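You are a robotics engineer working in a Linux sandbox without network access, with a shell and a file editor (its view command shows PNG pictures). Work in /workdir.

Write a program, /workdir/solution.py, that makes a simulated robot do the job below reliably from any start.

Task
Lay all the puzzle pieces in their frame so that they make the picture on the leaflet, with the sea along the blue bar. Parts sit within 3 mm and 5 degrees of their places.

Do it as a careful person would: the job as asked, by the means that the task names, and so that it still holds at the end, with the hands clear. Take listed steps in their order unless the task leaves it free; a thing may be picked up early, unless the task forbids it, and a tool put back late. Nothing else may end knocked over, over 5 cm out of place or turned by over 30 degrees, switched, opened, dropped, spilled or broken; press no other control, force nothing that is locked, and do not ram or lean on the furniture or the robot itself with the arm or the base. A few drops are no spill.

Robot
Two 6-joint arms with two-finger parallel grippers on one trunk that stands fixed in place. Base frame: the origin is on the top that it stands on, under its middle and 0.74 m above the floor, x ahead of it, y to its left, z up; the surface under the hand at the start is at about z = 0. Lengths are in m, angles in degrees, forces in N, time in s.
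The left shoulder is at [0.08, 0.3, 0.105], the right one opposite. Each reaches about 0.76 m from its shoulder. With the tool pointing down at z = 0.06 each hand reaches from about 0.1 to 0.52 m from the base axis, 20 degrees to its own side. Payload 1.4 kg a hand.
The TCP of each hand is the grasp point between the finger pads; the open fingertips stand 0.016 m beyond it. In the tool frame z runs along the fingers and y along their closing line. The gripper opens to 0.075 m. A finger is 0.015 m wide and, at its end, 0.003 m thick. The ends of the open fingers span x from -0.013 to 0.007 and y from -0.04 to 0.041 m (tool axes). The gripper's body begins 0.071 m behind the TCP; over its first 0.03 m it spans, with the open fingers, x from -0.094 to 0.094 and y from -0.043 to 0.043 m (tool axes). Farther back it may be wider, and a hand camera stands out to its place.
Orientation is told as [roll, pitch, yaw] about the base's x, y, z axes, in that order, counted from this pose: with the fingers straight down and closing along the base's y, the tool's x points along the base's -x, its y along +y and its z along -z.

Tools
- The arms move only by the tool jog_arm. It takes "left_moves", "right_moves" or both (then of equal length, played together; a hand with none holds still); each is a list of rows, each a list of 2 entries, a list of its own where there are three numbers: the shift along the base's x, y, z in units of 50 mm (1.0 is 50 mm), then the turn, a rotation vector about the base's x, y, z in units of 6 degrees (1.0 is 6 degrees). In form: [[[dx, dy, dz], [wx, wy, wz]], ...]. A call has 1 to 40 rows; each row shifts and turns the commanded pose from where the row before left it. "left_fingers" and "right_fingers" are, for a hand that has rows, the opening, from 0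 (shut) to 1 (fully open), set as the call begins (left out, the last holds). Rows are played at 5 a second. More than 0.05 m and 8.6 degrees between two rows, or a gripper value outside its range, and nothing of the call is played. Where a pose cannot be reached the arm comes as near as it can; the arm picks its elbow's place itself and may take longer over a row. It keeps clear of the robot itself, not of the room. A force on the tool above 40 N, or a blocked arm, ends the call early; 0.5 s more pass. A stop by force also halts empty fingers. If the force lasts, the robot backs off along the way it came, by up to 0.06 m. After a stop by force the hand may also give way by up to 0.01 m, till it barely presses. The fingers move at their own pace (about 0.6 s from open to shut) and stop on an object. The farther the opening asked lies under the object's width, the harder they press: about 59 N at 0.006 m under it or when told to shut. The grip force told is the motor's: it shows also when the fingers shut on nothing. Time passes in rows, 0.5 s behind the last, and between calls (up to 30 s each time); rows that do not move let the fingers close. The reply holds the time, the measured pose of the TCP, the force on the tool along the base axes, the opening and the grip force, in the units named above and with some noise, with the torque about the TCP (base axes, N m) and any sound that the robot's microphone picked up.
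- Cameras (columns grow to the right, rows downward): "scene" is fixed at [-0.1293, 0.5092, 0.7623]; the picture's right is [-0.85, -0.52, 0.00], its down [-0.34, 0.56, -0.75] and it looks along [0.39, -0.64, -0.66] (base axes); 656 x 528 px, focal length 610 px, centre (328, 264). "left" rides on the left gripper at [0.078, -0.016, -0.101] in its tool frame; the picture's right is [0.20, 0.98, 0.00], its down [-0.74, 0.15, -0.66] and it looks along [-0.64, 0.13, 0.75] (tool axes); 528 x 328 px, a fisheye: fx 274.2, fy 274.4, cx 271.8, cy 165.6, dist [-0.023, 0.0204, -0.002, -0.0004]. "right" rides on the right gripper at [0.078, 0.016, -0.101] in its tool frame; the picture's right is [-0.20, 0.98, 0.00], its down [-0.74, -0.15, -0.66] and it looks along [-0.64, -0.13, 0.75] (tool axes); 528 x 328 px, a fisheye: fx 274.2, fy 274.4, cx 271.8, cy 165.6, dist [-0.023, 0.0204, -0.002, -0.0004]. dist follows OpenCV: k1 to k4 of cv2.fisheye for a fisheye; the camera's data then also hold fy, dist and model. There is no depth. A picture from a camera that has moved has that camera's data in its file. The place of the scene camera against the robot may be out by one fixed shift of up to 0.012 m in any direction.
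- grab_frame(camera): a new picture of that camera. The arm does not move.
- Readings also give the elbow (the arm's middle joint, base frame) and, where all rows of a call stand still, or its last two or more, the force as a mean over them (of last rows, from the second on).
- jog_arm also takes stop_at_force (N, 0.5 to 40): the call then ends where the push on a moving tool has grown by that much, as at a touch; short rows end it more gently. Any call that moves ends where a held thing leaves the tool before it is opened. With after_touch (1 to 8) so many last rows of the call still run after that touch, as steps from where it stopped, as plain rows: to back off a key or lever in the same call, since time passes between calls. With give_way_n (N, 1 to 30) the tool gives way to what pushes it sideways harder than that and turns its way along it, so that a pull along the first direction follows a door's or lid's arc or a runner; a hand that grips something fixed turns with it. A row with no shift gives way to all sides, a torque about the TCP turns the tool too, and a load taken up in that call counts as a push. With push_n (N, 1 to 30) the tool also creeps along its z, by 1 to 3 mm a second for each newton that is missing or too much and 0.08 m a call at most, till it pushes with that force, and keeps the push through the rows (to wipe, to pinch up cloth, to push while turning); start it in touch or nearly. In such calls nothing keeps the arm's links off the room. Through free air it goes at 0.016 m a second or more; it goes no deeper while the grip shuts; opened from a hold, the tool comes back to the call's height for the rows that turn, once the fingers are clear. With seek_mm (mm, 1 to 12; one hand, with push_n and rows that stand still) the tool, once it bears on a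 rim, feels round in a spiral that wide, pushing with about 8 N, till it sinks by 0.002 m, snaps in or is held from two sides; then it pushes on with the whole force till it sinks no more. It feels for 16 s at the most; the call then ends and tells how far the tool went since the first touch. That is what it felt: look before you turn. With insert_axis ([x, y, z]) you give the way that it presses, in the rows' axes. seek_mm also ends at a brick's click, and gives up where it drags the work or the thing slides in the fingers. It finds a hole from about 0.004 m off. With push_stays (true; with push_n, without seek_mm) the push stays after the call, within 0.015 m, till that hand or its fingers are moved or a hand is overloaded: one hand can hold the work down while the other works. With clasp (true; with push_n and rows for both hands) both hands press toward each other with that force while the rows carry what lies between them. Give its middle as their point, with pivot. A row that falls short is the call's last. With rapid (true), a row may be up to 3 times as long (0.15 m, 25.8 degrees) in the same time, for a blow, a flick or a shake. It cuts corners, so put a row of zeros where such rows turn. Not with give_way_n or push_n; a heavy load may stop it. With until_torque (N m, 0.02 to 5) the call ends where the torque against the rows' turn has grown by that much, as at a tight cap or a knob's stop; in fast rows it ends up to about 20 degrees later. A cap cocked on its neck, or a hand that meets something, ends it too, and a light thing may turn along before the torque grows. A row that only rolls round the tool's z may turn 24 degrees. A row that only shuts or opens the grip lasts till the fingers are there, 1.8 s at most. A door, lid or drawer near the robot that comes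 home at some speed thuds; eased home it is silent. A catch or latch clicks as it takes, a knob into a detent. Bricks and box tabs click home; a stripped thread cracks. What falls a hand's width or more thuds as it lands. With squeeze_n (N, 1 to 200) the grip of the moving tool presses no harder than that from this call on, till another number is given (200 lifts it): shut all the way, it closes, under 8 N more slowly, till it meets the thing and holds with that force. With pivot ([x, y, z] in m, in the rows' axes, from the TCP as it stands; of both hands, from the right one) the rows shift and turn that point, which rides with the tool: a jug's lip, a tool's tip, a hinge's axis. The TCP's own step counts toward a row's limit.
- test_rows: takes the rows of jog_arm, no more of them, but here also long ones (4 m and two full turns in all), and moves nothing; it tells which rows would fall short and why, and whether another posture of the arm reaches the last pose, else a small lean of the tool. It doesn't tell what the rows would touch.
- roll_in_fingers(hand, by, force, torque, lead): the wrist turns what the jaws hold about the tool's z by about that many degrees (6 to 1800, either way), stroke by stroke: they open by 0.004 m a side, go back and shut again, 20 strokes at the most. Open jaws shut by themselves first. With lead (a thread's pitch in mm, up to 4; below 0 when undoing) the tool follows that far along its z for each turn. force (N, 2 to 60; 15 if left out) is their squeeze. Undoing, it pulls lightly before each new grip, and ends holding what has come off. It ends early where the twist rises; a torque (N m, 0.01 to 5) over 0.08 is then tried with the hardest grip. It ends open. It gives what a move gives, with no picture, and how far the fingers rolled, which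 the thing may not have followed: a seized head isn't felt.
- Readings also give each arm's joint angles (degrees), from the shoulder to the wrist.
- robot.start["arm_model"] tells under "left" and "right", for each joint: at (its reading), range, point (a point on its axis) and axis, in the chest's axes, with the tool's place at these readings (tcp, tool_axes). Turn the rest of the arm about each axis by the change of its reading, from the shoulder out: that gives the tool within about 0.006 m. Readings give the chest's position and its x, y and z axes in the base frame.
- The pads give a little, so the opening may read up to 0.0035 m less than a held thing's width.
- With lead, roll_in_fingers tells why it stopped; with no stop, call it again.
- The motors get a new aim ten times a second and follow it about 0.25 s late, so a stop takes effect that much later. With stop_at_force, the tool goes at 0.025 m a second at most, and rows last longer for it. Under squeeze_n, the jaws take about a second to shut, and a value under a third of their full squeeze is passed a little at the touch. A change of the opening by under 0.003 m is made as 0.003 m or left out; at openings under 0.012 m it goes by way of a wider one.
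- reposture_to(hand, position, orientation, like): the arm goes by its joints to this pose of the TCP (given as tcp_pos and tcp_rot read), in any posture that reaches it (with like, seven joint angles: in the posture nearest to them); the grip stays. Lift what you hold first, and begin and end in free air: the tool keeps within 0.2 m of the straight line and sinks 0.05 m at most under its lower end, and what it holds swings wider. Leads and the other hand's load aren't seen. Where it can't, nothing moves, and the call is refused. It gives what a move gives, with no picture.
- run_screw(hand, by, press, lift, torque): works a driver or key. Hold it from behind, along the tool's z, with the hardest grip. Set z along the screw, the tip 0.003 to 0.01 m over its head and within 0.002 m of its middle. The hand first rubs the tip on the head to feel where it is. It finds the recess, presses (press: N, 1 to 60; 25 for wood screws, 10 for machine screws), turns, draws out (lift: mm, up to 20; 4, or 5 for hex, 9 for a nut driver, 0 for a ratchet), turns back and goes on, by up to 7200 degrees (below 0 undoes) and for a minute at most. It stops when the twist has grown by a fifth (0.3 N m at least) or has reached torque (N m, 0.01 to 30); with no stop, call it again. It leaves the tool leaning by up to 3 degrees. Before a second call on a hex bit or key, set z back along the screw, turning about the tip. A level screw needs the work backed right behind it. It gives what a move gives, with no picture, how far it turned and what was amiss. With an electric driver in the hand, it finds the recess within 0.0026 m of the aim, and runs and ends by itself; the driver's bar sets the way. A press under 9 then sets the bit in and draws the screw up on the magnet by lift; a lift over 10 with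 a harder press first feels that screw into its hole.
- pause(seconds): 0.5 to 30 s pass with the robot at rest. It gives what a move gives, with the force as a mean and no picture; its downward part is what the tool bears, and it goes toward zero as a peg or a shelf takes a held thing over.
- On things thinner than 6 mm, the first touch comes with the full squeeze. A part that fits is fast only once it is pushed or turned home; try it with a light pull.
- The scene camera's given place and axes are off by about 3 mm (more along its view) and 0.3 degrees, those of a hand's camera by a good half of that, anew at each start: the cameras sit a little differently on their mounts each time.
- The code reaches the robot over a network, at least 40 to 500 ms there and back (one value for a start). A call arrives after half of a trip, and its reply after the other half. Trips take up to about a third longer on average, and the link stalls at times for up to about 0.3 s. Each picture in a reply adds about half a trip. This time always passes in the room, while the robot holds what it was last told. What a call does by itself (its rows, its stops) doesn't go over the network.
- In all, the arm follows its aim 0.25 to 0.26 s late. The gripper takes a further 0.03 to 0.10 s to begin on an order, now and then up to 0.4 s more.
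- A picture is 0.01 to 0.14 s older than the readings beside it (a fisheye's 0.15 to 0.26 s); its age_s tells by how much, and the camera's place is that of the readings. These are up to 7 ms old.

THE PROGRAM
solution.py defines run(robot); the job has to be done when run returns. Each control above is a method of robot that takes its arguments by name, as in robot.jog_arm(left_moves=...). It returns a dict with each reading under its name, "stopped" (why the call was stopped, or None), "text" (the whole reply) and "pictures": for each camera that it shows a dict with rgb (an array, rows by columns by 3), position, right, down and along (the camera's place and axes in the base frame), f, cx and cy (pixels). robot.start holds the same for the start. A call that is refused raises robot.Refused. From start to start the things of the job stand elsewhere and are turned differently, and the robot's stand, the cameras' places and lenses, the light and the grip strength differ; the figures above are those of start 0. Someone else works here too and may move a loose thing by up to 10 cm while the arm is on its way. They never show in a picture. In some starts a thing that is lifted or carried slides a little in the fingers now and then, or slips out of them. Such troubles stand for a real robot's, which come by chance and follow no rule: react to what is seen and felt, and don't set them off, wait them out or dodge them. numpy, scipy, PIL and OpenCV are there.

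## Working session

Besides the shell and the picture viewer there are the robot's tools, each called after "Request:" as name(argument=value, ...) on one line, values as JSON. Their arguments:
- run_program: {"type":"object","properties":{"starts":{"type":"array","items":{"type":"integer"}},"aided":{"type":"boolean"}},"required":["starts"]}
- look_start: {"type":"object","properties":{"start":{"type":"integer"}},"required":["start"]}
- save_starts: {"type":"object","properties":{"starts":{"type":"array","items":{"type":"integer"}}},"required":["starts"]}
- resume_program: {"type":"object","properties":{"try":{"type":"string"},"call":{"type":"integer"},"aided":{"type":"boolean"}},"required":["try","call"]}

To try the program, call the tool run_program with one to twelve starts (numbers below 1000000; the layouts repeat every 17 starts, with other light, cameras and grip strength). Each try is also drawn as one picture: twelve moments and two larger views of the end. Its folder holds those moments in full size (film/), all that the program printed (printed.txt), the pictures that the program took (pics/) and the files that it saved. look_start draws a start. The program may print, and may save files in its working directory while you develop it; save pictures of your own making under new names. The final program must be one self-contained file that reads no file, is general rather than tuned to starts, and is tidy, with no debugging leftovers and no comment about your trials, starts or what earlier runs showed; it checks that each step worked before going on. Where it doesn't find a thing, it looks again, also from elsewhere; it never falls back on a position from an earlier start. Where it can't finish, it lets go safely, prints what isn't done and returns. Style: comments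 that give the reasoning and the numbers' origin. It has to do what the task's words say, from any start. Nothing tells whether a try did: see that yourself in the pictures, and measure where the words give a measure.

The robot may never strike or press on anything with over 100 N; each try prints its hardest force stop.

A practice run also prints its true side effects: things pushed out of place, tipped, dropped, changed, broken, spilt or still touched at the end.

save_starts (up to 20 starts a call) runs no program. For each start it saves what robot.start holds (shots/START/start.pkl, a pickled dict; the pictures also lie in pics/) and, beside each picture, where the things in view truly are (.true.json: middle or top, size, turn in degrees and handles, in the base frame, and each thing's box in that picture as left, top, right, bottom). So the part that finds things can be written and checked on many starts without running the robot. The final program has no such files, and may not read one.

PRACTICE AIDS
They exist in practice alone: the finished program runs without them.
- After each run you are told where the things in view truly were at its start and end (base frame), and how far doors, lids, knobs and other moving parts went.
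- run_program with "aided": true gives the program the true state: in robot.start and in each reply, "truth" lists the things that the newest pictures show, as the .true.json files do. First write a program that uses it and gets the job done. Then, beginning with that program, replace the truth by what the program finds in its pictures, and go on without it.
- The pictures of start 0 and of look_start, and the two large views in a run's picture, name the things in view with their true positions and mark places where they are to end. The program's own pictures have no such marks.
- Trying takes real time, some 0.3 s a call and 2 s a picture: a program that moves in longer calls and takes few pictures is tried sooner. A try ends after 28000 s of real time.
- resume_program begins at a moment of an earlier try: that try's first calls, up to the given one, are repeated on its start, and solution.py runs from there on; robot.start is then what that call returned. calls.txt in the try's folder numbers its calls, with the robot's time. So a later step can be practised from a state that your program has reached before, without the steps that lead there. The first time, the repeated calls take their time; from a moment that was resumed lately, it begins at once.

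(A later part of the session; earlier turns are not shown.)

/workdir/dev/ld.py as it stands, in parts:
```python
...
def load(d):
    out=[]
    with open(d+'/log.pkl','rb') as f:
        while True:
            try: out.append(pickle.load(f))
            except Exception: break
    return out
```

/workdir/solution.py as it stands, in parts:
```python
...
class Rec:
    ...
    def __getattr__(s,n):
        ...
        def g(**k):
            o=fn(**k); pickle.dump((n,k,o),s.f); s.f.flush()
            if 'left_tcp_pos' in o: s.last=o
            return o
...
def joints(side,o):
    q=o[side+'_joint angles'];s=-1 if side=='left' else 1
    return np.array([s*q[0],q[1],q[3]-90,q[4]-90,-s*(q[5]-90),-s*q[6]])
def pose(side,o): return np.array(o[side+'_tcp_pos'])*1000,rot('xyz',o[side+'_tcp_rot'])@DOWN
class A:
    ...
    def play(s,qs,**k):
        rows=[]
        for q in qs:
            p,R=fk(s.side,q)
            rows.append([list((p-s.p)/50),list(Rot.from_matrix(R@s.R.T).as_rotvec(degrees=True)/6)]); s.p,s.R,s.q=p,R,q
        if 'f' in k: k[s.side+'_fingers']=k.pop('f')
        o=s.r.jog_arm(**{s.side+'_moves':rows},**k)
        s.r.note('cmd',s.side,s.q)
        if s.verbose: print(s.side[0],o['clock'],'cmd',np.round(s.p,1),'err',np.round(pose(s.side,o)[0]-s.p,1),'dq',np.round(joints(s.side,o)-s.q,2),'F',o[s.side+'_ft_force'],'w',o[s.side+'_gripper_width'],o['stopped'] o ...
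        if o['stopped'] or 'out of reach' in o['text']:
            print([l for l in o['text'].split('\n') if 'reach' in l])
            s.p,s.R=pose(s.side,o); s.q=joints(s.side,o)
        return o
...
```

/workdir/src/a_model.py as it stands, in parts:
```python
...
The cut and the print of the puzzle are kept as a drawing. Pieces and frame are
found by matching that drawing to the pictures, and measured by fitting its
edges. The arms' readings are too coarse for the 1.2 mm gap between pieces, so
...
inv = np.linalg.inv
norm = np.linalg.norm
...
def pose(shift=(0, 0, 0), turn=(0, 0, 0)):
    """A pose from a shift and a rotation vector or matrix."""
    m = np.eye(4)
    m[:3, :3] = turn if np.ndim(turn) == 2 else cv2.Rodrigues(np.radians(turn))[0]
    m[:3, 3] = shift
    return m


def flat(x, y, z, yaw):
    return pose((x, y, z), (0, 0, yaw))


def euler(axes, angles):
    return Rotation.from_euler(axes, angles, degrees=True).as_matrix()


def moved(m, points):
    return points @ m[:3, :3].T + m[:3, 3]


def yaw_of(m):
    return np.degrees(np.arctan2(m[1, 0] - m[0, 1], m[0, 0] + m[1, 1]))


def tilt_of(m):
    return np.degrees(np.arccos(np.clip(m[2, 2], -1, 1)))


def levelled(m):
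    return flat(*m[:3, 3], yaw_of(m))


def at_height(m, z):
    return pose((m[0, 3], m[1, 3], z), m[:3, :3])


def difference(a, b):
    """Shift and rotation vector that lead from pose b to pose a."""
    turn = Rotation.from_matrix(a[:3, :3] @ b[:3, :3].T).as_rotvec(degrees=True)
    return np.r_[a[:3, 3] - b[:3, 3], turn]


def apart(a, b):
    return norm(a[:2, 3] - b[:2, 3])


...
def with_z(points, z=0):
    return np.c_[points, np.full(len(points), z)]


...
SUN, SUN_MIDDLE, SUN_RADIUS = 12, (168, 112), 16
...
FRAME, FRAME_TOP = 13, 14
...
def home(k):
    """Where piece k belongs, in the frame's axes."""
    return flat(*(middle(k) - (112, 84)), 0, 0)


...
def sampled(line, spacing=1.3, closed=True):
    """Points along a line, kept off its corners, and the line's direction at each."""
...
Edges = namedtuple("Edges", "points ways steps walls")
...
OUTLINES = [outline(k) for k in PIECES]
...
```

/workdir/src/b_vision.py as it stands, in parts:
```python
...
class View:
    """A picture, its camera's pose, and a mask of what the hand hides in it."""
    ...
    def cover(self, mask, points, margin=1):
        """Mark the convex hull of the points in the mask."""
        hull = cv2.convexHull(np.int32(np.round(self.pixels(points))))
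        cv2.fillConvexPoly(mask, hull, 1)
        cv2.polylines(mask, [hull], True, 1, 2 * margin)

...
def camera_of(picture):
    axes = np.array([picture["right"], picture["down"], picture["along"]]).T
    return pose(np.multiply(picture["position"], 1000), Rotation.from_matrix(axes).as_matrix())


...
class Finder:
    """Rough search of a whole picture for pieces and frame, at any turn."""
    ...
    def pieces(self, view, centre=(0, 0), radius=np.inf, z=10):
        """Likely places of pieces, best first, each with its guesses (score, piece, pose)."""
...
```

```bash
cd /workdir; cat > src/c_arm.py <<'E'
# ------------------------------------------------------------------ the arms
# Link lengths and joint ranges are those of the robot's arm model. The six joints
# are counted here as swing, shoulder, elbow, wrist pitch, wrist roll and twist,
# all zero with the upper arm upright, the forearm level and the fingers down.

DOWN = np.diag((-1.0, 1, -1))
UPPER_ARM, FOREARM, WRIST_DROP, WRIST_TO_TCP = 264, (245, 0, 60), 74, (44, 0, 166.3)
# The ranges, less 4 degrees for the dither.
JOINT_LOW = np.array((-140, -84, -84, -174, -84, -114))
JOINT_HIGH = np.array((140, 114, 81, -6, 84, 114))
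# How far a command has to lead each joint before its friction lets go (measured).
STICTION = np.array((0.55, 1.2, 1.2, 1.4, 1.15, 1.2))
SHOULDER = np.array((0, 1, 0, 0, 0, 0))
# The trunk and the two arms' feet as (x, y, radius).
POSTS = np.array([(0, 0, 58), (-60, 0, 45), (60, 300, 45), (60, -300, 45)])
# A finger's outline as the hand's camera sees it, in tool axes from the pad.
FINGER = np.array([(-47.5, 2.2, -31), (-3.4, -1.2, 11.8), (8.7, -1, 12.8), (7.6, 2.5, 15.7),
                   (9.6, 6.4, -13.8), (1.1, 29.8, -49.1), (2.6, 27.1, -62.3)])
# At this height of the TCP a held piece passes 16 mm over the tallest knobs.
TRAVEL_Z = 74


class Trouble(Exception):
    """A step did not work out; the job looks again and plans anew."""


class Arm:
    """One arm. Joint angles are in terms of its readings; offsets make them true."""

    def __init__(self, robot, name, offsets):
        self.robot, self.name, self.offsets = robot, name, offsets
        self.side = 1 if name == "left" else -1
        self.foot = np.array((60, 300 * self.side, 105))
        self.take_readings(robot.start)
        self.sent = self.read_tool          # the pose that the next row starts from
        self.aim = self.joints              # where the joints were last meant to go
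        self.command = self.joints          # what they were told, to get there
        self.bias = np.zeros(6)             # command less outcome after a dither
        self.mount = inv(self.read_tool) @ camera_of(robot.start["pictures"][name])
        self.held = self.grip = None        # the piece in the hand and its pose in tool axes
        self.parked = False

    def take_readings(self, reply):
        q, s = reply[self.name + "_joint angles"], self.side
        self.joints = np.array((-s * q[0], q[1], q[3] - 90, q[4] - 90, s * (q[5] - 90), s * q[6]))
        self.read_tool = pose(np.multiply(reply[self.name + "_tcp_pos"], 1000),
                              euler("xyz", reply[self.name + "_tcp_rot"]) @ DOWN)
        self.width = 1000 * reply[self.name + "_gripper_width"]

    def forward(self, q):
        swing, shoulder, forearm, pitch = np.radians((q[0], *np.cumsum(q[1:4])))
        links = np.array([(0, UPPER_ARM), FOREARM[::2], (0, -WRIST_DROP)]) @ (1, 1j)
        wrist = 20 + links @ np.exp(-1j * np.array((shoulder, forearm, pitch)))
        axes = euler("z", q[0]) @ euler("YXZ", (np.degrees(pitch), q[4], q[5])) @ DOWN
        place = (wrist.real * np.cos(swing), wrist.real * np.sin(swing), wrist.imag)
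        return pose(self.foot + place + axes @ WRIST_TO_TCP, axes)

    def tool(self, joints=None):
        return self.forward((self.joints if joints is None else joints) + self.offsets)

    def solve(self, tool):
        """The joint readings that put the tool there (NaN where the arm is too short)."""
        x, y, z = tool[:3, 3] - tool[:3, :3] @ WRIST_TO_TCP - self.foot
        swing = np.degrees(np.arctan2(y, x))
        pitch, roll, twist = Rotation.from_matrix(
            euler("z", -swing) @ tool[:3, :3] @ DOWN).as_euler("YXZ", degrees=True)
        out = np.hypot(x, y) - 20 + WRIST_DROP * np.sin(np.radians(pitch))
        up = z + WRIST_DROP * np.cos(np.radians(pitch))
        span, forearm = np.hypot(out, up), norm(FOREARM)
        if not 50 < span < UPPER_ARM + forearm - 2:
            return np.full(6, np.nan)
        shoulder = np.arctan2(out, up) - np.arccos(
            (UPPER_ARM ** 2 + span ** 2 - forearm ** 2) / (2 * UPPER_ARM * span))
        slope = np.arctan2(out - UPPER_ARM * np.sin(shoulder), up - UPPER_ARM * np.cos(shoulder))
        shoulder, slope = np.degrees((shoulder, slope - np.arctan2(*FOREARM[::2])))
        return np.array((swing, shoulder, slope - shoulder, pitch - slope, roll, twist)) - self.offsets

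    def slack(self, tool):
        """The least room, in degrees or mm, that a pose leaves to any limit (below 0: none)."""
        q = self.solve(tool)
        if np.isnan(q[0]):
            return -np.inf
        # Seen from above, the hand with its camera lies within 50 mm of this line,
        # and the arm within 50 mm of the one from its foot to the wrist.
        hand = moved(tool, np.linspace((-50, 0, -80), (55, 0, -80), 6))
        links = np.linspace(self.foot, tool[:3, 3] - tool[:3, :3] @ WRIST_TO_TCP, 12)
        room = [norm(points[:, None, :2] - posts[:, :2], axis=2) - posts[:, 2] - 50
                for points, posts in ((hand, POSTS), (links, POSTS[:2]))]
        # The elbow is straight at -76; beyond -52 it answers too little to be steered.
        return min(*(q - JOINT_LOW), *(JOINT_HIGH - q), q[2] + 52, *(r.min() for r in room))

    def rows(self, commands):
        poses = [self.sent] + [self.forward(q) for q in commands]
        return [(difference(b, a).reshape(2, 3) / [[50], [6]]).tolist()
                for a, b in zip(poses, poses[1:])]

    def play(self, commands, opening=None):
        """Send joint commands as rows, halving any step that is over a row's limit."""
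        steps = [self.command]
        for q in commands:
            shift, turn = norm(difference(self.forward(q), self.forward(steps[-1])).reshape(2, 3), axis=1)
            steps += list(np.linspace(steps[-1], q, 2 + int(max(shift / 47, turn / 8.2)))[1:])
        fingers = {} if opening is None else {self.name + "_fingers": opening / 75}
        self.parked = False
        for i in range(1, len(steps), 40):
            chunk = steps[i:i + 40]
            reply = self.robot.jog_arm(**{self.name + "_moves": self.rows(chunk)}, **fingers)
            self.take_readings(reply)
            if reply["stopped"] or "out of reach" in reply["text"]:
                debug("STOP", reply["stopped"], [l for l in reply["text"].split("\n") if "reach" in l]) #D
                self.sent, self.command, self.aim = self.read_tool, self.joints, self.joints
                raise Trouble(f"the {self.name} arm stopped short")
            self.sent, self.command = self.forward(chunk[-1]), chunk[-1]

    def line(self, start, end):
        """Joint angles that take the TCP straight from one posture to the other.

        The wrist's angles are blended rather than the tool's, so the twist never
        tries the short way round through its stop.
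        """
        a, b = self.tool(start)[:3, 3], self.tool(end)[:3, 3]
        change = end - start
        count = 2 + int(max(norm(b - a) / 35, abs(change[0] + change[5]) / 7, abs(change).max() / 9))
        path = []
        for t in np.arange(1, count) / count:
            q = start + t * change
            for _ in range(5):
                point = self.solve(pose(a + t * (b - a), self.tool(q)[:3, :3]))
                if np.isnan(point[0]):
                    point = start + t * change
                    break
                q[0] = point[0]
            path.append(point)
        return path + [end]

    def route(self, tools):
        """Commands through the given poses, each joint led by its stiction while it moves."""
        commands, last, lead = [], self.aim, np.zeros(6)
        for tool in tools:
            end = self.solve(tool)
            if np.isnan(end[0]):
                raise Trouble(f"the {self.name} arm does not reach")
            if abs(end - last).max() < 0.01:
                continue
            for q in self.line(last, end) + [end]:
                lead, last = np.clip(lead + 2 * (q - last), -1, 1), q
                commands.append(np.clip(q + lead * STICTION + self.bias, JOINT_LOW - 3, JOINT_HIGH + 3))
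        return commands

    def dither(self, centre, which=1):
        """A dying shake that leaves the joints in the middle of their friction bands.

        Shoulder and elbow swing against each other, so the hand keeps its height.
        """
        swing = which * STICTION * (1, 1, -1, 1, 1, 1)
        sizes = np.linspace(1.4, 0.6, 10) * (-1) ** np.arange(10)
        return [centre + size * swing for size in np.repeat(sizes, 2)] + [centre]

    def go(self, *tools, opening=None, exact=False):
        commands = self.route(tools) or [self.command]
        aim = self.solve(tools[-1])
        self.play(commands + (self.dither(aim + self.bias) if exact else []), opening)
        self.aim = aim
        debug("  go", self.name[0], tools[-1][:3, 3], "err", difference(self.tool(), tools[-1]), "dq", self.joints - aim, "X" * exact) #D
        if exact:
            self.bias += 0.3 * np.clip(aim - self.joints, -1, 1)

    def way_to(self, tool):
        """Poses that lead up, around the robot's own posts and over to the given one."""
        here = self.tool(self.aim)
        height = max(here[2, 3], TRAVEL_Z)
        way = [at_height(here, height)]
        if apart(here, tool) > 40:
            for end in (way[0], tool):
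                # From x = 240 on the hand can twist freely in front of the posts.
                if end[0, 3] < 200:
                    way.append(self.upright(240, *end[1:3, 3], self.solve(end)[5]))
        return [step for step in way if not np.isnan(self.solve(step)[0])] + [tool]

    def travel(self, tool, opening=None):
        self.go(*self.way_to(tool), opening=opening)

    def upright(self, x, y, z, twist):
        """The pose at that place with the fingers down and the wrist so twisted."""
        dx, dy = (x, y) - self.foot[:2]
        aside = np.clip(WRIST_TO_TCP[0] * np.sin(np.radians(twist)) / np.hypot(dx, dy), -1, 1)
        yaw = np.degrees(np.arctan2(dy, dx) + np.arcsin(aside)) + twist
        return flat(x, y, z, yaw) @ pose(turn=DOWN)

    def trim(self, change):
        """Turn some joints by a little. Friction keeps the others just where they are."""
        which = change != 0
        aim = self.joints + change
        self.play(self.dither(aim + self.bias, which))
        debug("  trim", change, "dq", self.joints - aim) #D
        self.bias += 0.3 * which * np.clip(aim - self.joints, -1, 1)
        self.aim = aim

    def dip(self, angle):
        """Lower (or raise) the hand by the shoulder alone, on an arc that is known exactly."""
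        aim = self.joints + angle * SHOULDER
        lead = self.bias + np.sign(angle) * STICTION * SHOULDER
        self.play(list(np.linspace(self.joints, aim, 6) + lead))
        debug("  dip", round(angle, 2), "dq", self.joints - aim) #D
        self.aim = aim

    def set_opening(self, opening):
        self.play([self.command] * 5, opening)

    def park(self):
        """Fold away to the arm's own side, high over the table."""
        if not self.parked:
            self.travel(self.upright(200, 520 * self.side, 120, 0))
            self.parked = True

    def fingers(self):
        one = FINGER + (0, self.width / 2, 0)
        return one, one * (1, -1, 1)

    def view(self):
        picture = self.robot.grab_frame(camera=self.name)["pictures"][self.name]
        view = View(picture, self.tool() @ self.mount)
        view.hidden[255:] = 1       # the gripper's body
        for finger in self.fingers():
            for corners in (finger[:5], finger[[0, 4, 5, 6]]):
                view.cover(view.hidden, moved(self.tool(), corners), 5)
        return view

    def calibrate_mount(self, picture):
        """The camera sits up to 3 mm off on its mount; the dark fingers show by how much."""
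        one, other = self.fingers()
        points, ways = map(np.concatenate, zip(sampled(one[::-1], 2, False), sampled(other, 2, False)))
        model = Edges(points, ways, np.full(points.shape, -60), np.zeros(len(points), bool))
        view = View(picture, self.mount)
        fit = view.fit(np.eye(4), {"hand": np.eye(4)}, (1.6,) * 3 + (0.17,) * 3, (12, 8, 4, 2),
                       {"hand": model})
        debug("mount", self.name, difference(fit.pose, np.eye(4)), fit.found) #D
        if fit.found["hand"] > 0.3:
            self.mount = inv(fit.pose) @ self.mount


class Table:
    """Where the things lie, and the errors of the joint readings, in one Kalman filter.

    Things lie flat and mostly stay put, so whatever else the pictures seem to say
    comes from the readings. The state holds six offsets for each arm, six angles of
    play that are new in each picture, and x, y, z and yaw of each thing.
    """

    PLAY = np.array((0.25, 0.15, 0.15, 0.3, 0.3, 0.3))

    def __init__(self):
        self.state = np.zeros(18 + 4 * (FRAME + 1))
        self.covariance = np.eye(len(self.state)) * 2.0 ** 2
        self.offsets = {"left": self.state[:6], "right": self.state[6:12]}
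        self.leans = {}     # for each thing whose place is known: its tilt, in its own axes

    def __contains__(self, thing):
        return thing in self.leans

    def __getitem__(self, thing):
        return flat(*self.state[self.slot(thing)]) @ self.leans[thing]

    @staticmethod
    def slot(thing):
        return slice(18 + 4 * thing, 22 + 4 * thing)

    def restart(self, slot, values, spread):
        self.state[slot] = values
        self.covariance[slot] = self.covariance[:, slot] = 0
        self.covariance[slot, slot] = np.diag(np.square(spread))

    def put(self, thing, place):
        self.restart(self.slot(thing), (*place[:3, 3], yaw_of(place)), (100, 100, 30, 30))
        if thing == FRAME:
            height = self.slot(thing).start + 2
            self.restart(slice(height, height + 1), FRAME_TOP, [0.2])
        self.leans[thing] = np.eye(4)

    def forget(self, thing):
        self.leans.pop(thing, None)

    def update(self, arm, view, fits):
        """Take in the things fitted in one picture of that arm's camera."""
        play = slice(12, 18)
        self.restart(play, 0, self.PLAY)
        for thing, fit in sorted(fits.items(), key=lambda item: np.trace(item[1].covariance[:5, :5])):
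            in_tool = arm.mount @ inv(view.camera) @ fit.pose
            joints = arm.joints + self.state[play]
            place = arm.tool(joints) @ in_tool
            slopes = np.zeros((6, len(self.state)))
            slopes[:, play] = np.transpose([difference(arm.tool(joints + 0.01 * step) @ in_tool, place)
                                            for step in np.eye(6)]) / 0.01
            slopes[:, slice(0, 6) if arm.name == "left" else slice(6, 12)] = slopes[:, play]
            slopes[[0, 1, 2, 5], self.slot(thing)] = -np.eye(4)
            noise = 4 * fit.covariance + np.diag(
                np.square((0.7, 0.7, 0.7, 0.25, 0.25, 1e3 if thing == SUN else 0.3)))

            def surprise(rows):
                miss = difference(place, levelled(self[thing]))[rows]
                spread = (slopes @ self.covariance @ slopes.T + noise)[np.ix_(rows, rows)]
                return np.sqrt(miss @ inv(spread) @ miss)

            if thing not in self or surprise([0, 1, 2, 5]) > 5:
                if thing in self: debug("  MOVED", thing, difference(place, self[thing])) #D
                self.put(thing, place)
            self.leans[thing] = np.eye(4)
            if surprise([3, 4]) > 4:
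                debug("  TILTED", thing, difference(place, self[thing])) #D
                self.leans[thing] = inv(levelled(place)) @ place
                noise[[3, 4], [3, 4]] = 1e6
            gain = self.covariance @ slopes.T @ inv(slopes @ self.covariance @ slopes.T + noise)
            self.state -= gain @ difference(place, self[thing])
            self.covariance -= gain @ slopes @ self.covariance
            self.covariance = (self.covariance + self.covariance.T) / 2


E
cat > src/dbg.py <<'E'


# ---- development only
import pickle, time, traceback
np.set_printoptions(precision=2, suppress=True, linewidth=200)
REC = None
def debug(*a):
    print(f"[{REC.n} {REC.clock:.0f}]" if REC else "", *a)
class Rec:
    def __init__(s, robot):
        s.r = robot; s.start = robot.start; s.Refused = robot.Refused; s.n = 0; s.clock = 0
        s.f = open('log.pkl', 'wb'); pickle.dump(('start', {}, robot.start), s.f)
    def __getattr__(s, n):
        fn = getattr(s.r, n)
        def g(**k):
            o = fn(**k); pickle.dump((n, k, o), s.f); s.f.flush(); s.n += 1; s.clock = o.get('clock', s.clock)
            return o
        return g
_run = run
def run(robot):
    global REC
    REC = Rec(robot); t0 = time.time()
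    try: _run(REC)
    except Exception: print(traceback.format_exc())
    print('real', time.time() - t0, 'cpu', time.process_time(), 'calls', REC.n, 'clock', REC.clock)
E
cat > src/x1.py <<'E'
def run(robot):
    table = Table(); finder = Finder()
    arms = {n: Arm(robot, n, table.offsets[n]) for n in ("left", "right")}
    for a in arms.values(): a.calibrate_mount(robot.start["pictures"][a.name])
    p = robot.start["pictures"]["scene"]; v = View(p, camera_of(p))
    frame = finder.frame(v)[1]
    arm = arms["left" if frame[1, 3] > 0 else "right"]
    for a in arms.values():
        if a is not arm: a.park()
    s = arm.side
    for x, y, g in ((300, 300, 0), (170, 330, 0), (170, 330, 90), (170, 330, -60), (210, 300, 0), (40, 150, 0), (40, 150, 90), (50, 97, 0), (50, 97, 90), (50, 97, -90), (700, 300, 0)):
        t = arm.upright(x, y * s, 26, g)
        if np.isnan(arm.solve(t)[0]): rows = [[[8, 0, 0], [0, 0, 0]]]
        else: rows = arm.rows([arm.solve(at_height(t, 74)), arm.solve(t)])
        o = robot.test_rows(**{arm.name + "_moves": rows}); print(x, y, g, round(arm.slack(t), 1), o if x == 300 else o["text"])
    cands = [g[0] for g in finder.pieces(v) if g[0][1] != SUN and g[0][0] > .7]
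    for _, k, m in cands:
        if arm.slack(arm.upright(m[0, 3], m[1, 3], 30, 0)) > 15: break
    print("piece", k, m[:3, 3])
    def scan():
        view = arm.view(); fits = {}
        for g in finder.pieces(view, arm.tool()[:2, 3], 220):
            sc, j, f = max(((sc, j, view.fit(m, {j: np.eye(4)}, (6, 6, 8, 4, 4, 8), (8, 5, 3, 2))) for sc, j, m in g), key=lambda a: a[2].found[a[1]])
            debug("scan", j, round(sc, 2), round(f.seen[j], 2), round(f.found[j], 2), f.pose[:3, 3], round(tilt_of(f.pose), 1))
            if f.found[j] > .85 and f.seen[j] > .5: fits[j] = f
        table.update(arm, view, fits); debug("offsets", arm.offsets)
    def see_frame(guess):
        view = arm.view()
        if arm.held is not None:
            f = view.fit(arm.tool() @ arm.grip, {k: np.eye(4)}, (3, 3, 3, 4, 4, 4), (8, 4, 2)); arm.grip = inv(arm.tool()) @ f.pose
            view.cover(view.hidden, moved(f.pose, np.r_[with_z(OUTLINES[k]), with_z(OUTLINES[k], -6)]), 3)
            debug("grip", difference(arm.grip, grip0), f.seen, f.found)
        if guess is None: sc, guess = finder.frame(view, arm.tool()[:2, 3], 300)
        f = view.fit(guess, {FRAME: np.eye(4)}, (10, 10, 8, 3, 3, 4), (20, 12, 6, 3, 2))
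        debug("frame", f.pose[:3, 3], np.array([yaw_of(f.pose), tilt_of(f.pose), f.seen[13], f.found[13]]), np.sqrt(np.diag(f.covariance)))
        table.update(arm, view, {FRAME: f}); return f.pose
    arm.travel(arm.upright(frame[0, 3], frame[1, 3], 120, 0), opening=40); see_frame(None)
    arm.travel(arm.upright(m[0, 3], m[1, 3], 80, 0)); scan()
    grips = [pose((1.5, 0, 19.5), DOWN) @ flat(0, 0, 0, a) for a in range(0, 360, 5)]
    grip0 = max(grips, key=lambda g: min(arm.slack(table[k] @ inv(g)), arm.slack(table[FRAME] @ home(k) @ inv(g))))
    arm.travel(at_height(table[k] @ inv(grip0), 74)); scan()
    arm.go(table[k] @ inv(grip0), exact=True)
    view = arm.view(); f = view.fit(table[k], {k: np.eye(4)}, (3, 3, 3, 4, 4, 4), (8, 4, 2)); debug("pre", difference(inv(arm.tool()) @ f.pose, grip0), f.found)
    arm.set_opening(0); debug("width", arm.width); arm.held = k; arm.grip = grip0
    arm.travel(at_height(table[FRAME] @ home(k) @ inv(arm.grip), 74)); F = see_frame(table[FRAME])
    arm.go(F @ home(k) @ pose((0, 0, 11)) @ inv(arm.grip), exact=True)
    for i in range(16):
        o = arm.offsets.copy(); T0 = arm.tool()
        F = see_frame(table[FRAME]); F = arm.tool() @ inv(T0) @ F
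        want = F @ home(k) @ pose((0, 0, 11)); e = difference(want, arm.tool() @ arm.grip)
        J = np.transpose([difference(arm.tool(arm.joints + .01 * d) @ arm.grip, arm.tool() @ arm.grip) / .01 for d in np.eye(6)])
        debug("ERR", e, "true-ish joints", arm.solve(table[FRAME] @ inv(F) @ arm.tool()) - arm.joints)
        ch = np.zeros(6); ch[3:] = np.linalg.solve(J[[0, 1, 5], 3:], e[[0, 1, 5]])
        arm.trim(ch)
    arm.dip(-8 / J[2, 1]); T0 = arm.tool(); F = see_frame(table[FRAME]); debug("in", difference(inv(F) @ T0 @ arm.grip, home(k)))
    arm.set_opening(36); arm.held = None
    arm.travel(at_height(arm.tool(), 74)); view = arm.view()
    f = view.fit(table[FRAME], {FRAME: np.eye(4), k: home(k)}, (10, 10, 8, 3, 3, 4), (12, 6, 3, 2)); debug("laid", difference(f.places[k], home(k)), f.found)
E
cat src/a_model.py src/b_vision.py src/c_arm.py src/x1.py src/dbg.py > solution.py; python -c "
import solution as S,pickle,numpy as np
class R: pass
for s in range(8):
    r=R(); r.start=pickle.load(open(f'shots/{s}/start.pkl','rb'))
    for n in('left','right'):
        a=S.Arm(r,n,np.zeros(6)); a.calibrate_mount(r.start['pictures'][n])
print(S.difference(a.tool(),a.read_tool),a.solve(a.tool())-a.joints)
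t=a.upright(100,-500,74,-80);print(a.solve(t));print(np.array([np.r_[a.tool(q)[:3,3],q] for q in a.route(a.way_to(t))]))
"
```

```text
 mount left [ 0.72  0.47 -2.28  0.1   0.   -0.1 ] {'hand': np.float64(0.863013698630137)}
 mount right [-1.25 -0.65 -0.34 -0.13  0.01  0.12] {'hand': np.float64(0.8561643835616438)}
 mount left [ 0.93  0.3  -0.95  0.11 -0.   -0.11] {'hand': np.float64(0.821917808219178)}
 mount right [ 0.4   0.09 -2.05 -0.11  0.01  0.1 ] {'hand': np.float64(0.7602739726027398)}
 mount left [-0.68  0.41  0.78  0.11  0.01 -0.09] {'hand': np.float64(0.8698630136986302)}
 mount right [-1.08  0.31 -0.38 -0.14  0.02  0.11] {'hand': np.float64(0.8082191780821918)}
 mount left [-0.49 -1.53 -0.19  0.12  0.02 -0.1 ] {'hand': np.float64(0.8287671232876712)}
 mount right [ 2.03  0.07 -1.67 -0.03 -0.02  0.05] {'hand': np.float64(0.821917808219178)}
 mount left [-1.28 -2.31  0.44  0.15  0.03 -0.11] {'hand': np.float64(0.8356164383561644)}
 mount right [-3.34 -0.24  0.7  -0.11 -0.    0.08] {'hand': np.float64(0.8493150684931506)}
 mount left [-1.03  1.44 -1.    0.07 -0.01 -0.07] {'hand': np.float64(0.7876712328767124)}
 mount right [ 1.63 -1.72 -1.05 -0.1  -0.01  0.11] {'hand': np.float64(0.8082191780821918)}
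 mount left [ 1.25  0.31  0.76  0.12  0.02 -0.12] {'hand': np.float64(0.815068493150685)}
 mount right [-1.13 -1.73  0.8  -0.15  0.01  0.14] {'hand': np.float64(0.7328767123287672)}
 mount left [-0.73 -0.18  0.46  0.06 -0.03 -0.06] {'hand': np.float64(0.863013698630137)}
 mount right [-3.35 -2.11 -0.02 -0.11 -0.    0.09] {'hand': np.float64(0.684931506849315)}
[ 0.06 -0.37 -0.14 -0.01 -0.08  0.  ] [ 0. -0.  0. -0.  0. -0.]
[-90.96 -13.31  37.95 -24.64   0.   -80.  ]
[[ 391.56 -306.07  120.57   -2.22   22.42  -11.44  -11.62    0.76   -5.96]
 [ 383.93 -316.15  118.12   -4.48   20.53   -8.26  -12.94    0.62   -9.72]
 [ 376.27 -326.23  115.67   -6.84   18.71   -5.26  -14.17    0.48  -13.49]
 [ 368.59 -336.32  113.21   -9.3    16.97   -2.41  -15.32    0.33  -17.25]
 [ 360.89 -346.41  110.77  -11.84   15.3     0.3   -16.39    0.19  -21.01]
 [ 353.17 -356.5   108.32  -14.48   13.7     2.87  -17.39    0.05  -24.77]
 [ 345.41 -366.59  105.87  -17.19   12.17    5.3   -18.33   -0.09  -28.53]
 [ 337.63 -376.67  103.43  -19.99   10.71    7.6   -19.22   -0.23  -32.3 ]
 [ 329.81 -386.74  101.    -22.85    9.33    9.78  -20.05   -0.37  -36.06]
 [ 321.97 -396.81   98.57  -25.76    8.03   11.83  -20.83   -0.51  -39.82]
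 [ 314.08 -406.86   96.14  -28.73    6.81   13.75  -21.57   -0.66  -43.58]
 [ 306.22 -416.81   93.74  -31.73    5.68   15.54  -22.28   -0.76  -47.34]
 [ 298.44 -426.58   91.39  -34.75    4.64   17.21  -22.95   -0.81  -51.1 ]
 [ 290.65 -436.35   89.05  -37.78    3.7    18.75  -23.59   -0.85  -54.87]
 [ 282.86 -446.12   86.73  -40.79    2.87   20.17  -24.21   -0.89  -58.63]
 [ 275.06 -455.87   84.43  -43.78    2.15   21.45  -24.81   -0.94  -62.39]
 [ 267.26 -465.61   82.14  -46.73    1.54   22.61  -25.39   -0.98  -66.15]
 [ 259.46 -475.35   79.87  -49.62    1.05   23.64  -25.97   -1.02  -69.91]
 [ 251.65 -485.08   77.61  -52.45    0.68   24.54  -26.54   -1.06  -73.68]
 [ 243.85 -494.79   75.38  -55.18    0.43   25.31  -27.1    -1.11  -77.44]
 [ 236.05 -504.5    73.16  -57.83    0.31   25.96  -27.66   -1.15  -81.2 ]
 [ 236.05 -504.5    73.16  -57.83    0.31   25.96  -27.66   -1.15  -81.2 ]
 [ 212.45 -504.02   72.84  -62.3    -3.     29.25  -27.63   -1.15  -81.2 ]
 [ 188.05 -501.53   72.56  -67.25   -6.06   32.13  -26.91   -1.15  -81.2 ]
 [ 163.59 -497.41   72.38  -72.68   -8.82   34.56  -25.69   -1.15  -81.2 ]
 [ 139.76 -492.28   72.33  -78.59  -11.2    36.55  -24.21   -1.15  -81.2 ]
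 [ 117.3  -490.55   72.2   -84.9   -13.12   38.08  -23.56   -1.15  -81.2 ]
 [  95.16 -489.95   72.07  -91.51  -14.51   39.15  -23.24   -1.15  -81.2 ]
 [  95.16 -489.95   72.07  -91.51  -14.51   39.15  -23.24   -1.15  -81.2 ]]
```

Request:
run_program(starts=[4,7])

```text
start 4: the program ran to its end; ended at 134 s after 61 calls; force stops 0; side effects: none; picture: runs/006_start4/film.png
truly, at the start (base frame, m): puzzle frame middle [0.266, -0.25, 0.007], turned -90.0 degrees; puzzle piece middle [0.112, 0.141, 0.012], turned -151.0 degrees; puzzle piece middle [0.359, -0.531, 0.018], turned -98.0 degrees; puzzle piece middle [0.213, 0.034, 0.018], turned 175.0 degrees; puzzle piece middle [0.286, -0.558, 0.018], turned 88.0 degrees; puzzle piece middle [0.312, -0.442, 0.018], turned -3.0 degrees; puzzle piece middle [0.214, -0.454, 0.018], turned 3.0 degrees; puzzle piece middle [0.397, -0.027, 0.018], turned 166.0 degrees; puzzle piece middle [0.306, -0.058, 0.018], turned -4.0 degrees; puzzle piece middle [0.306, 0.04, 0.018], turned -6.0 degrees; puzzle piece middle [0.202, -0.638, 0.018], turned 2.0 degrees; puzzle piece middle [0.044, -0.469, 0.012], turned 58.0 degrees; puzzle piece middle [0.202, -0.058, 0.018], turned 0.0 degrees; round sun piece middle [0.34, 0.131, 0.018], turned -78.0 degrees; second puzzle tray middle [0.306, -0.54, 0.006], turned -90.0 degrees; first puzzle tray middle [0.306, 0.04, 0.006], turned -90.0 degrees
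truly, at the end (base frame, m): puzzle frame middle [0.266, -0.25, 0.007], turned -90.0 degrees; puzzle piece middle [0.112, 0.141, 0.012], turned -151.0 degrees; puzzle piece middle [0.217, -0.254, 0.02], turned -90.0 degrees; puzzle piece middle [0.312, -0.442, 0.018], turned -3.0 degrees; puzzle piece middle [0.214, -0.454, 0.018], turned 3.0 degrees; puzzle piece middle [0.397, -0.027, 0.018], turned 166.0 degrees; puzzle piece middle [0.306, -0.058, 0.018], turned -4.0 degrees; puzzle piece middle [0.306, 0.04, 0.018], turned -6.0 degrees; puzzle piece middle [0.044, -0.469, 0.012], turned 58.0 degrees; puzzle piece middle [0.202, -0.058, 0.018], turned 0.0 degrees; round sun piece middle [0.34, 0.131, 0.018], turned -78.0 degrees; second puzzle tray middle [0.306, -0.54, 0.006], turned -90.0 degrees; first puzzle tray middle [0.306, 0.04, 0.006], turned -90.0 degrees; puzzle leaflet middle [0.58, -0.24, 0.133], turned -90.0 degrees
] true-ish joints [-0.23  0.03 -0.02  0.17  0.08  0.1 ]
[48 106]   trim [ 0.    0.    0.   -0.23  0.27  0.03] dq [ 0.    0.    0.    0.13 -0.07  0.37]
[49 106] grip [-0.63 -0.17 -1.92  0.07  0.85 -1.23] {2: np.float64(0.7034482758620689)} {2: np.float64(0.9705882352941176)}
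[49 106] frame [ 282.91 -236.74   14.05] [-90.4    0.09   0.6    0.69] [0.08 0.21 0.15 0.15 0.14 0.08]
[49 106] ERR [-0.09  0.44  2.37  0.92  1.32 -0.54] true-ish joints [-0.19  0.01 -0.01  0.07  0.05  0.11]
[50 111]   trim [ 0.    0.    0.   -0.08  0.04 -0.54] dq [ 0.1  -0.3   0.    0.18  0.06 -0.26]
[51 111] grip [-0.7  -0.22 -1.83  0.07  0.75 -1.17] {2: np.float64(0.7034482758620689)} {2: np.float64(0.9509803921568627)}
[51 111] frame [ 283.11 -237.19   13.98] [-90.47   0.03   0.58   0.68] [0.08 0.21 0.16 0.15 0.13 0.08]
[51 111] ERR [ 0.8  -0.8   1.71  0.67  1.56  0.17] true-ish joints [-0.02 -0.06  0.04  0.05  0.01 -0.01]
[52 116]   trim [ 0.    0.    0.   -0.08 -0.29  0.18] dq [ 0.    0.    0.    0.08 -0.01 -0.08]
[53 116] grip [-0.72 -0.19 -1.77  0.17  0.75 -1.19] {2: np.float64(0.7034482758620689)} {2: np.float64(0.9705882352941176)}
[53 116] frame [ 283.21 -237.19   13.98] [-90.57   0.07   0.6    0.71] [0.08 0.22 0.15 0.15 0.13 0.08]
[53 116] ERR [ 0.41  0.2   1.54  0.97  1.72 -0.03] true-ish joints [-0.06 -0.05  0.02  0.09  0.04  0.11]
[54 122]   trim [ 0.    0.    0.   -0.1   0.   -0.03] dq [ 0.1  -0.1   0.    0.3   0.1  -0.07]
[55 122] grip [-0.78 -0.29 -1.71  0.06  0.69 -1.22] {2: np.float64(0.7068965517241379)} {2: np.float64(0.8975609756097561)}
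[55 122] frame [ 283.22 -236.66   14.14] [-90.43   0.12   0.58   0.73] [0.08 0.2  0.15 0.15 0.13 0.08]
[55 122] ERR [1.31 0.28 1.41 0.85 1.46 0.09] true-ish joints [-0.16  0.    0.02  0.1   0.02  0.07]
[56 127]   trim [ 0.    0.    0.   -0.28 -0.06  0.09] dq [ 0.1  -0.1   0.   -0.02  0.06 -0.09]
[57 129]   dip 3.13 dq [ 0.1  -0.23 -0.1  -0.4  -0.2  -0.1 ]
[58 129] grip [-0.81 -0.3  -1.72 -0.01  0.43 -1.17] {2: np.float64(0.7034482758620689)} {2: np.float64(0.9068627450980392)}
[58 129] frame [ 282.4  -237.66   13.94] [-90.46   0.1    0.58   0.67] [0.07 0.19 0.15 0.15 0.14 0.07]
[58 129] in [-0.54 -0.82  2.51 -0.02 -1.5  -0.01]
[60 133]   go r [ 224.41 -263.66   74.  ] err [-0.57  0.38  3.74  0.48 -1.1   0.2 ] dq [ 0.2  -1.49  0.05  0.24 -0.    0.  ] 
[61 133] laid [ 0.3  -0.5   0.    0.    0.    0.15] {13: np.float64(0.6887298747763864), 2: np.float64(0.879245283018868)}
real 154.99873995780945 cpu 6.87454332 calls 61 clock 133.4

start 7: the program ran to its end; ended at 128 s after 61 calls; force stops 0; side effects: none; picture: runs/006_start7/film.png
truly, at the start (base frame, m): puzzle frame middle [0.316, 0.25, 0.007], turned -90.0 degrees; puzzle piece middle [0.109, 0.543, 0.012], turned 57.0 degrees; puzzle piece middle [0.47, -0.006, 0.018], turned 174.0 degrees; puzzle piece middle [0.262, 0.615, 0.018], turned -175.0 degrees; puzzle piece middle [0.357, -0.049, 0.018], turned -6.0 degrees; puzzle piece middle [0.369, 0.048, 0.018], turned -3.0 degrees; puzzle piece middle [0.271, 0.037, 0.018], turned 3.0 degrees; puzzle piece middle [0.461, 0.534, 0.018], turned -91.0 degrees; puzzle piece middle [0.356, 0.442, 0.018], turned -4.0 degrees; puzzle piece middle [0.356, 0.54, 0.018], turned -6.0 degrees; puzzle piece middle [0.258, -0.147, 0.018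], turned 2.0 degrees; puzzle piece middle [0.121, -0.093, 0.012], turned 106.0 degrees; puzzle piece middle [0.252, 0.442, 0.018], turned 0.0 degrees; round sun piece middle [0.427, 0.627, 0.018], turned -144.0 degrees; first puzzle tray middle [0.356, 0.54, 0.006], turned -90.0 degrees; second puzzle tray middle [0.363, -0.049, 0.006], turned -90.0 degrees
truly, at the end (base frame, m): puzzle frame middle [0.316, 0.25, 0.007], turned -90.0 degrees; puzzle piece middle [0.109, 0.543, 0.012], turned 57.0 degrees; puzzle piece middle [0.47, -0.006, 0.018], turned 174.0 degrees; puzzle piece middle [0.262, 0.615, 0.018], turned -175.0 degrees; puzzle piece middle [0.357, -0.049, 0.018], turned -6.0 degrees; puzzle piece middle [0.369, 0.048, 0.018], turned -3.0 degrees; puzzle piece middle [0.271, 0.037, 0.018], turned 3.0 degrees; puzzle piece middle [0.461, 0.534, 0.018], turned -91.0 degrees; puzzle piece middle [0.356, 0.442, 0.018], turned -4.0 degrees; puzzle piece middle [0.372, 0.334, 0.02], turned -90.0 degrees; puzzle piece middle [0.258, -0.147, 0.018], turned 2.0 degrees; puzzle piece middle [0.121, -0.093, 0.012], turned 106.0 degrees; puzzle piece middle [0.252, 0.442, 0.018], turned 0.0 degrees; round sun piece middle [0.427, 0.627, 0.018], turned -144.0 degrees; first puzzle tray middle [0.356, 0.54, 0.006], turned -90.0 degrees; box of coloured card middle [-0.005, -0.58, 0.029], turned -180.0 degrees
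0.98] [0.37 0.2  0.41 0.25 0.18 0.14]
[47 96] ERR [ 0.05 -0.02  1.05  0.28  0.12  0.03] true-ish joints [-0.09  0.03 -0.03 -0.04  0.04 -0.02]
[48 101]   trim [ 0.    0.    0.   -0.01 -0.    0.03] dq [ 0.    0.    0.    0.01 -0.1  -0.23]
[49 101] grip [-0.35  0.3   1.12 -0.27 -0.41  0.2 ] {8: np.float64(0.6995515695067265)} {8: np.float64(1.0)}
[49 101] frame [316.92 254.79  14.03] [-90.48   0.15   0.34   0.98] [0.37 0.2  0.4  0.25 0.19 0.14]
[49 101] ERR [ 0.66  0.31  0.91  0.31 -0.05  0.17] true-ish joints [-0.12  0.02 -0.03  0.09  0.11  0.07]
[50 106]   trim [ 0.    0.    0.   -0.14  0.08  0.17] dq [ 0.    0.    0.    0.24 -0.08 -0.17]
[51 106] grip [-0.32  0.31  1.08 -0.23 -0.39  0.17] {8: np.float64(0.6995515695067265)} {8: np.float64(1.0)}
[51 106] frame [316.68 254.52  14.07] [-90.49   0.1    0.34   0.96] [0.36 0.2  0.4  0.25 0.18 0.14]
[51 106] ERR [ 0.96  0.12  0.9   0.43 -0.12  0.14] true-ish joints [-0.05  0.08 -0.08  0.08  0.06 -0.  ]
[52 111]   trim [ 0.    0.    0.   -0.2  -0.    0.14] dq [ 0.    0.    0.   -0.   -0.2   0.36]
[53 111] grip [-0.32  0.3   1.08 -0.21 -0.42  0.19] {8: np.float64(0.6995515695067265)} {8: np.float64(1.0)}
[53 111] frame [316.62 254.43  14.25] [-90.48   0.16   0.34   0.96] [0.36 0.21 0.4  0.25 0.18 0.14]
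[53 111] ERR [-0.44  0.76  0.9   0.46  0.19 -0.33] true-ish joints [-0.09  0.02 -0.04  0.02  0.15  0.04]
[54 116]   trim [ 0.    0.    0.    0.02  0.19 -0.33] dq [ 0.1   0.    0.    0.08 -0.09 -0.17]
[55 116] grip [-0.32  0.3   1.08 -0.27 -0.37  0.16] {8: np.float64(0.6995515695067265)} {8: np.float64(1.0)}
[55 116] frame [316.78 254.87  14.09] [-90.37   0.09   0.34   0.97] [0.38 0.21 0.41 0.26 0.19 0.14]
[55 116] ERR [ 0.45  0.24  0.89  0.46 -0.01  0.14] true-ish joints [-0.13  0.04 -0.05  0.04  0.07 -0.02]
[56 122]   trim [ 0.    0.    0.   -0.09  0.07  0.14] dq [ 0.    0.    0.    0.09  0.03 -0.04]
[57 123]   dip 1.56 dq [ 0.1  -0.46  0.   -0.1   0.    0.  ]
[58 123] grip [-0.31  0.32  1.11 -0.43 -0.44  0.14] {8: np.float64(0.6995515695067265)} {8: np.float64(1.0)}
[58 123] frame [316.67 255.16  13.97] [-90.41   0.11   0.34   0.99] [0.36 0.19 0.38 0.24 0.17 0.13]
[58 123] in [-0.06 -1.64  4.52 -1.08 -0.38  0.11]
[60 128]   go l [372.81 339.9   74.  ] err [ 0.48 -0.52 -0.36  0.    0.   -0.  ] dq [-0.1   0.09 -0.04 -0.05 -0.    0.1 ] 
[61 128] laid [ 0.25 -1.54  0.    0.    0.    0.03] {13: np.float64(0.9970501474926253), 8: np.float64(0.9950980392156863)}
real 144.9707543849945 cpu 7.327492018 calls 61 clock 127.6
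```

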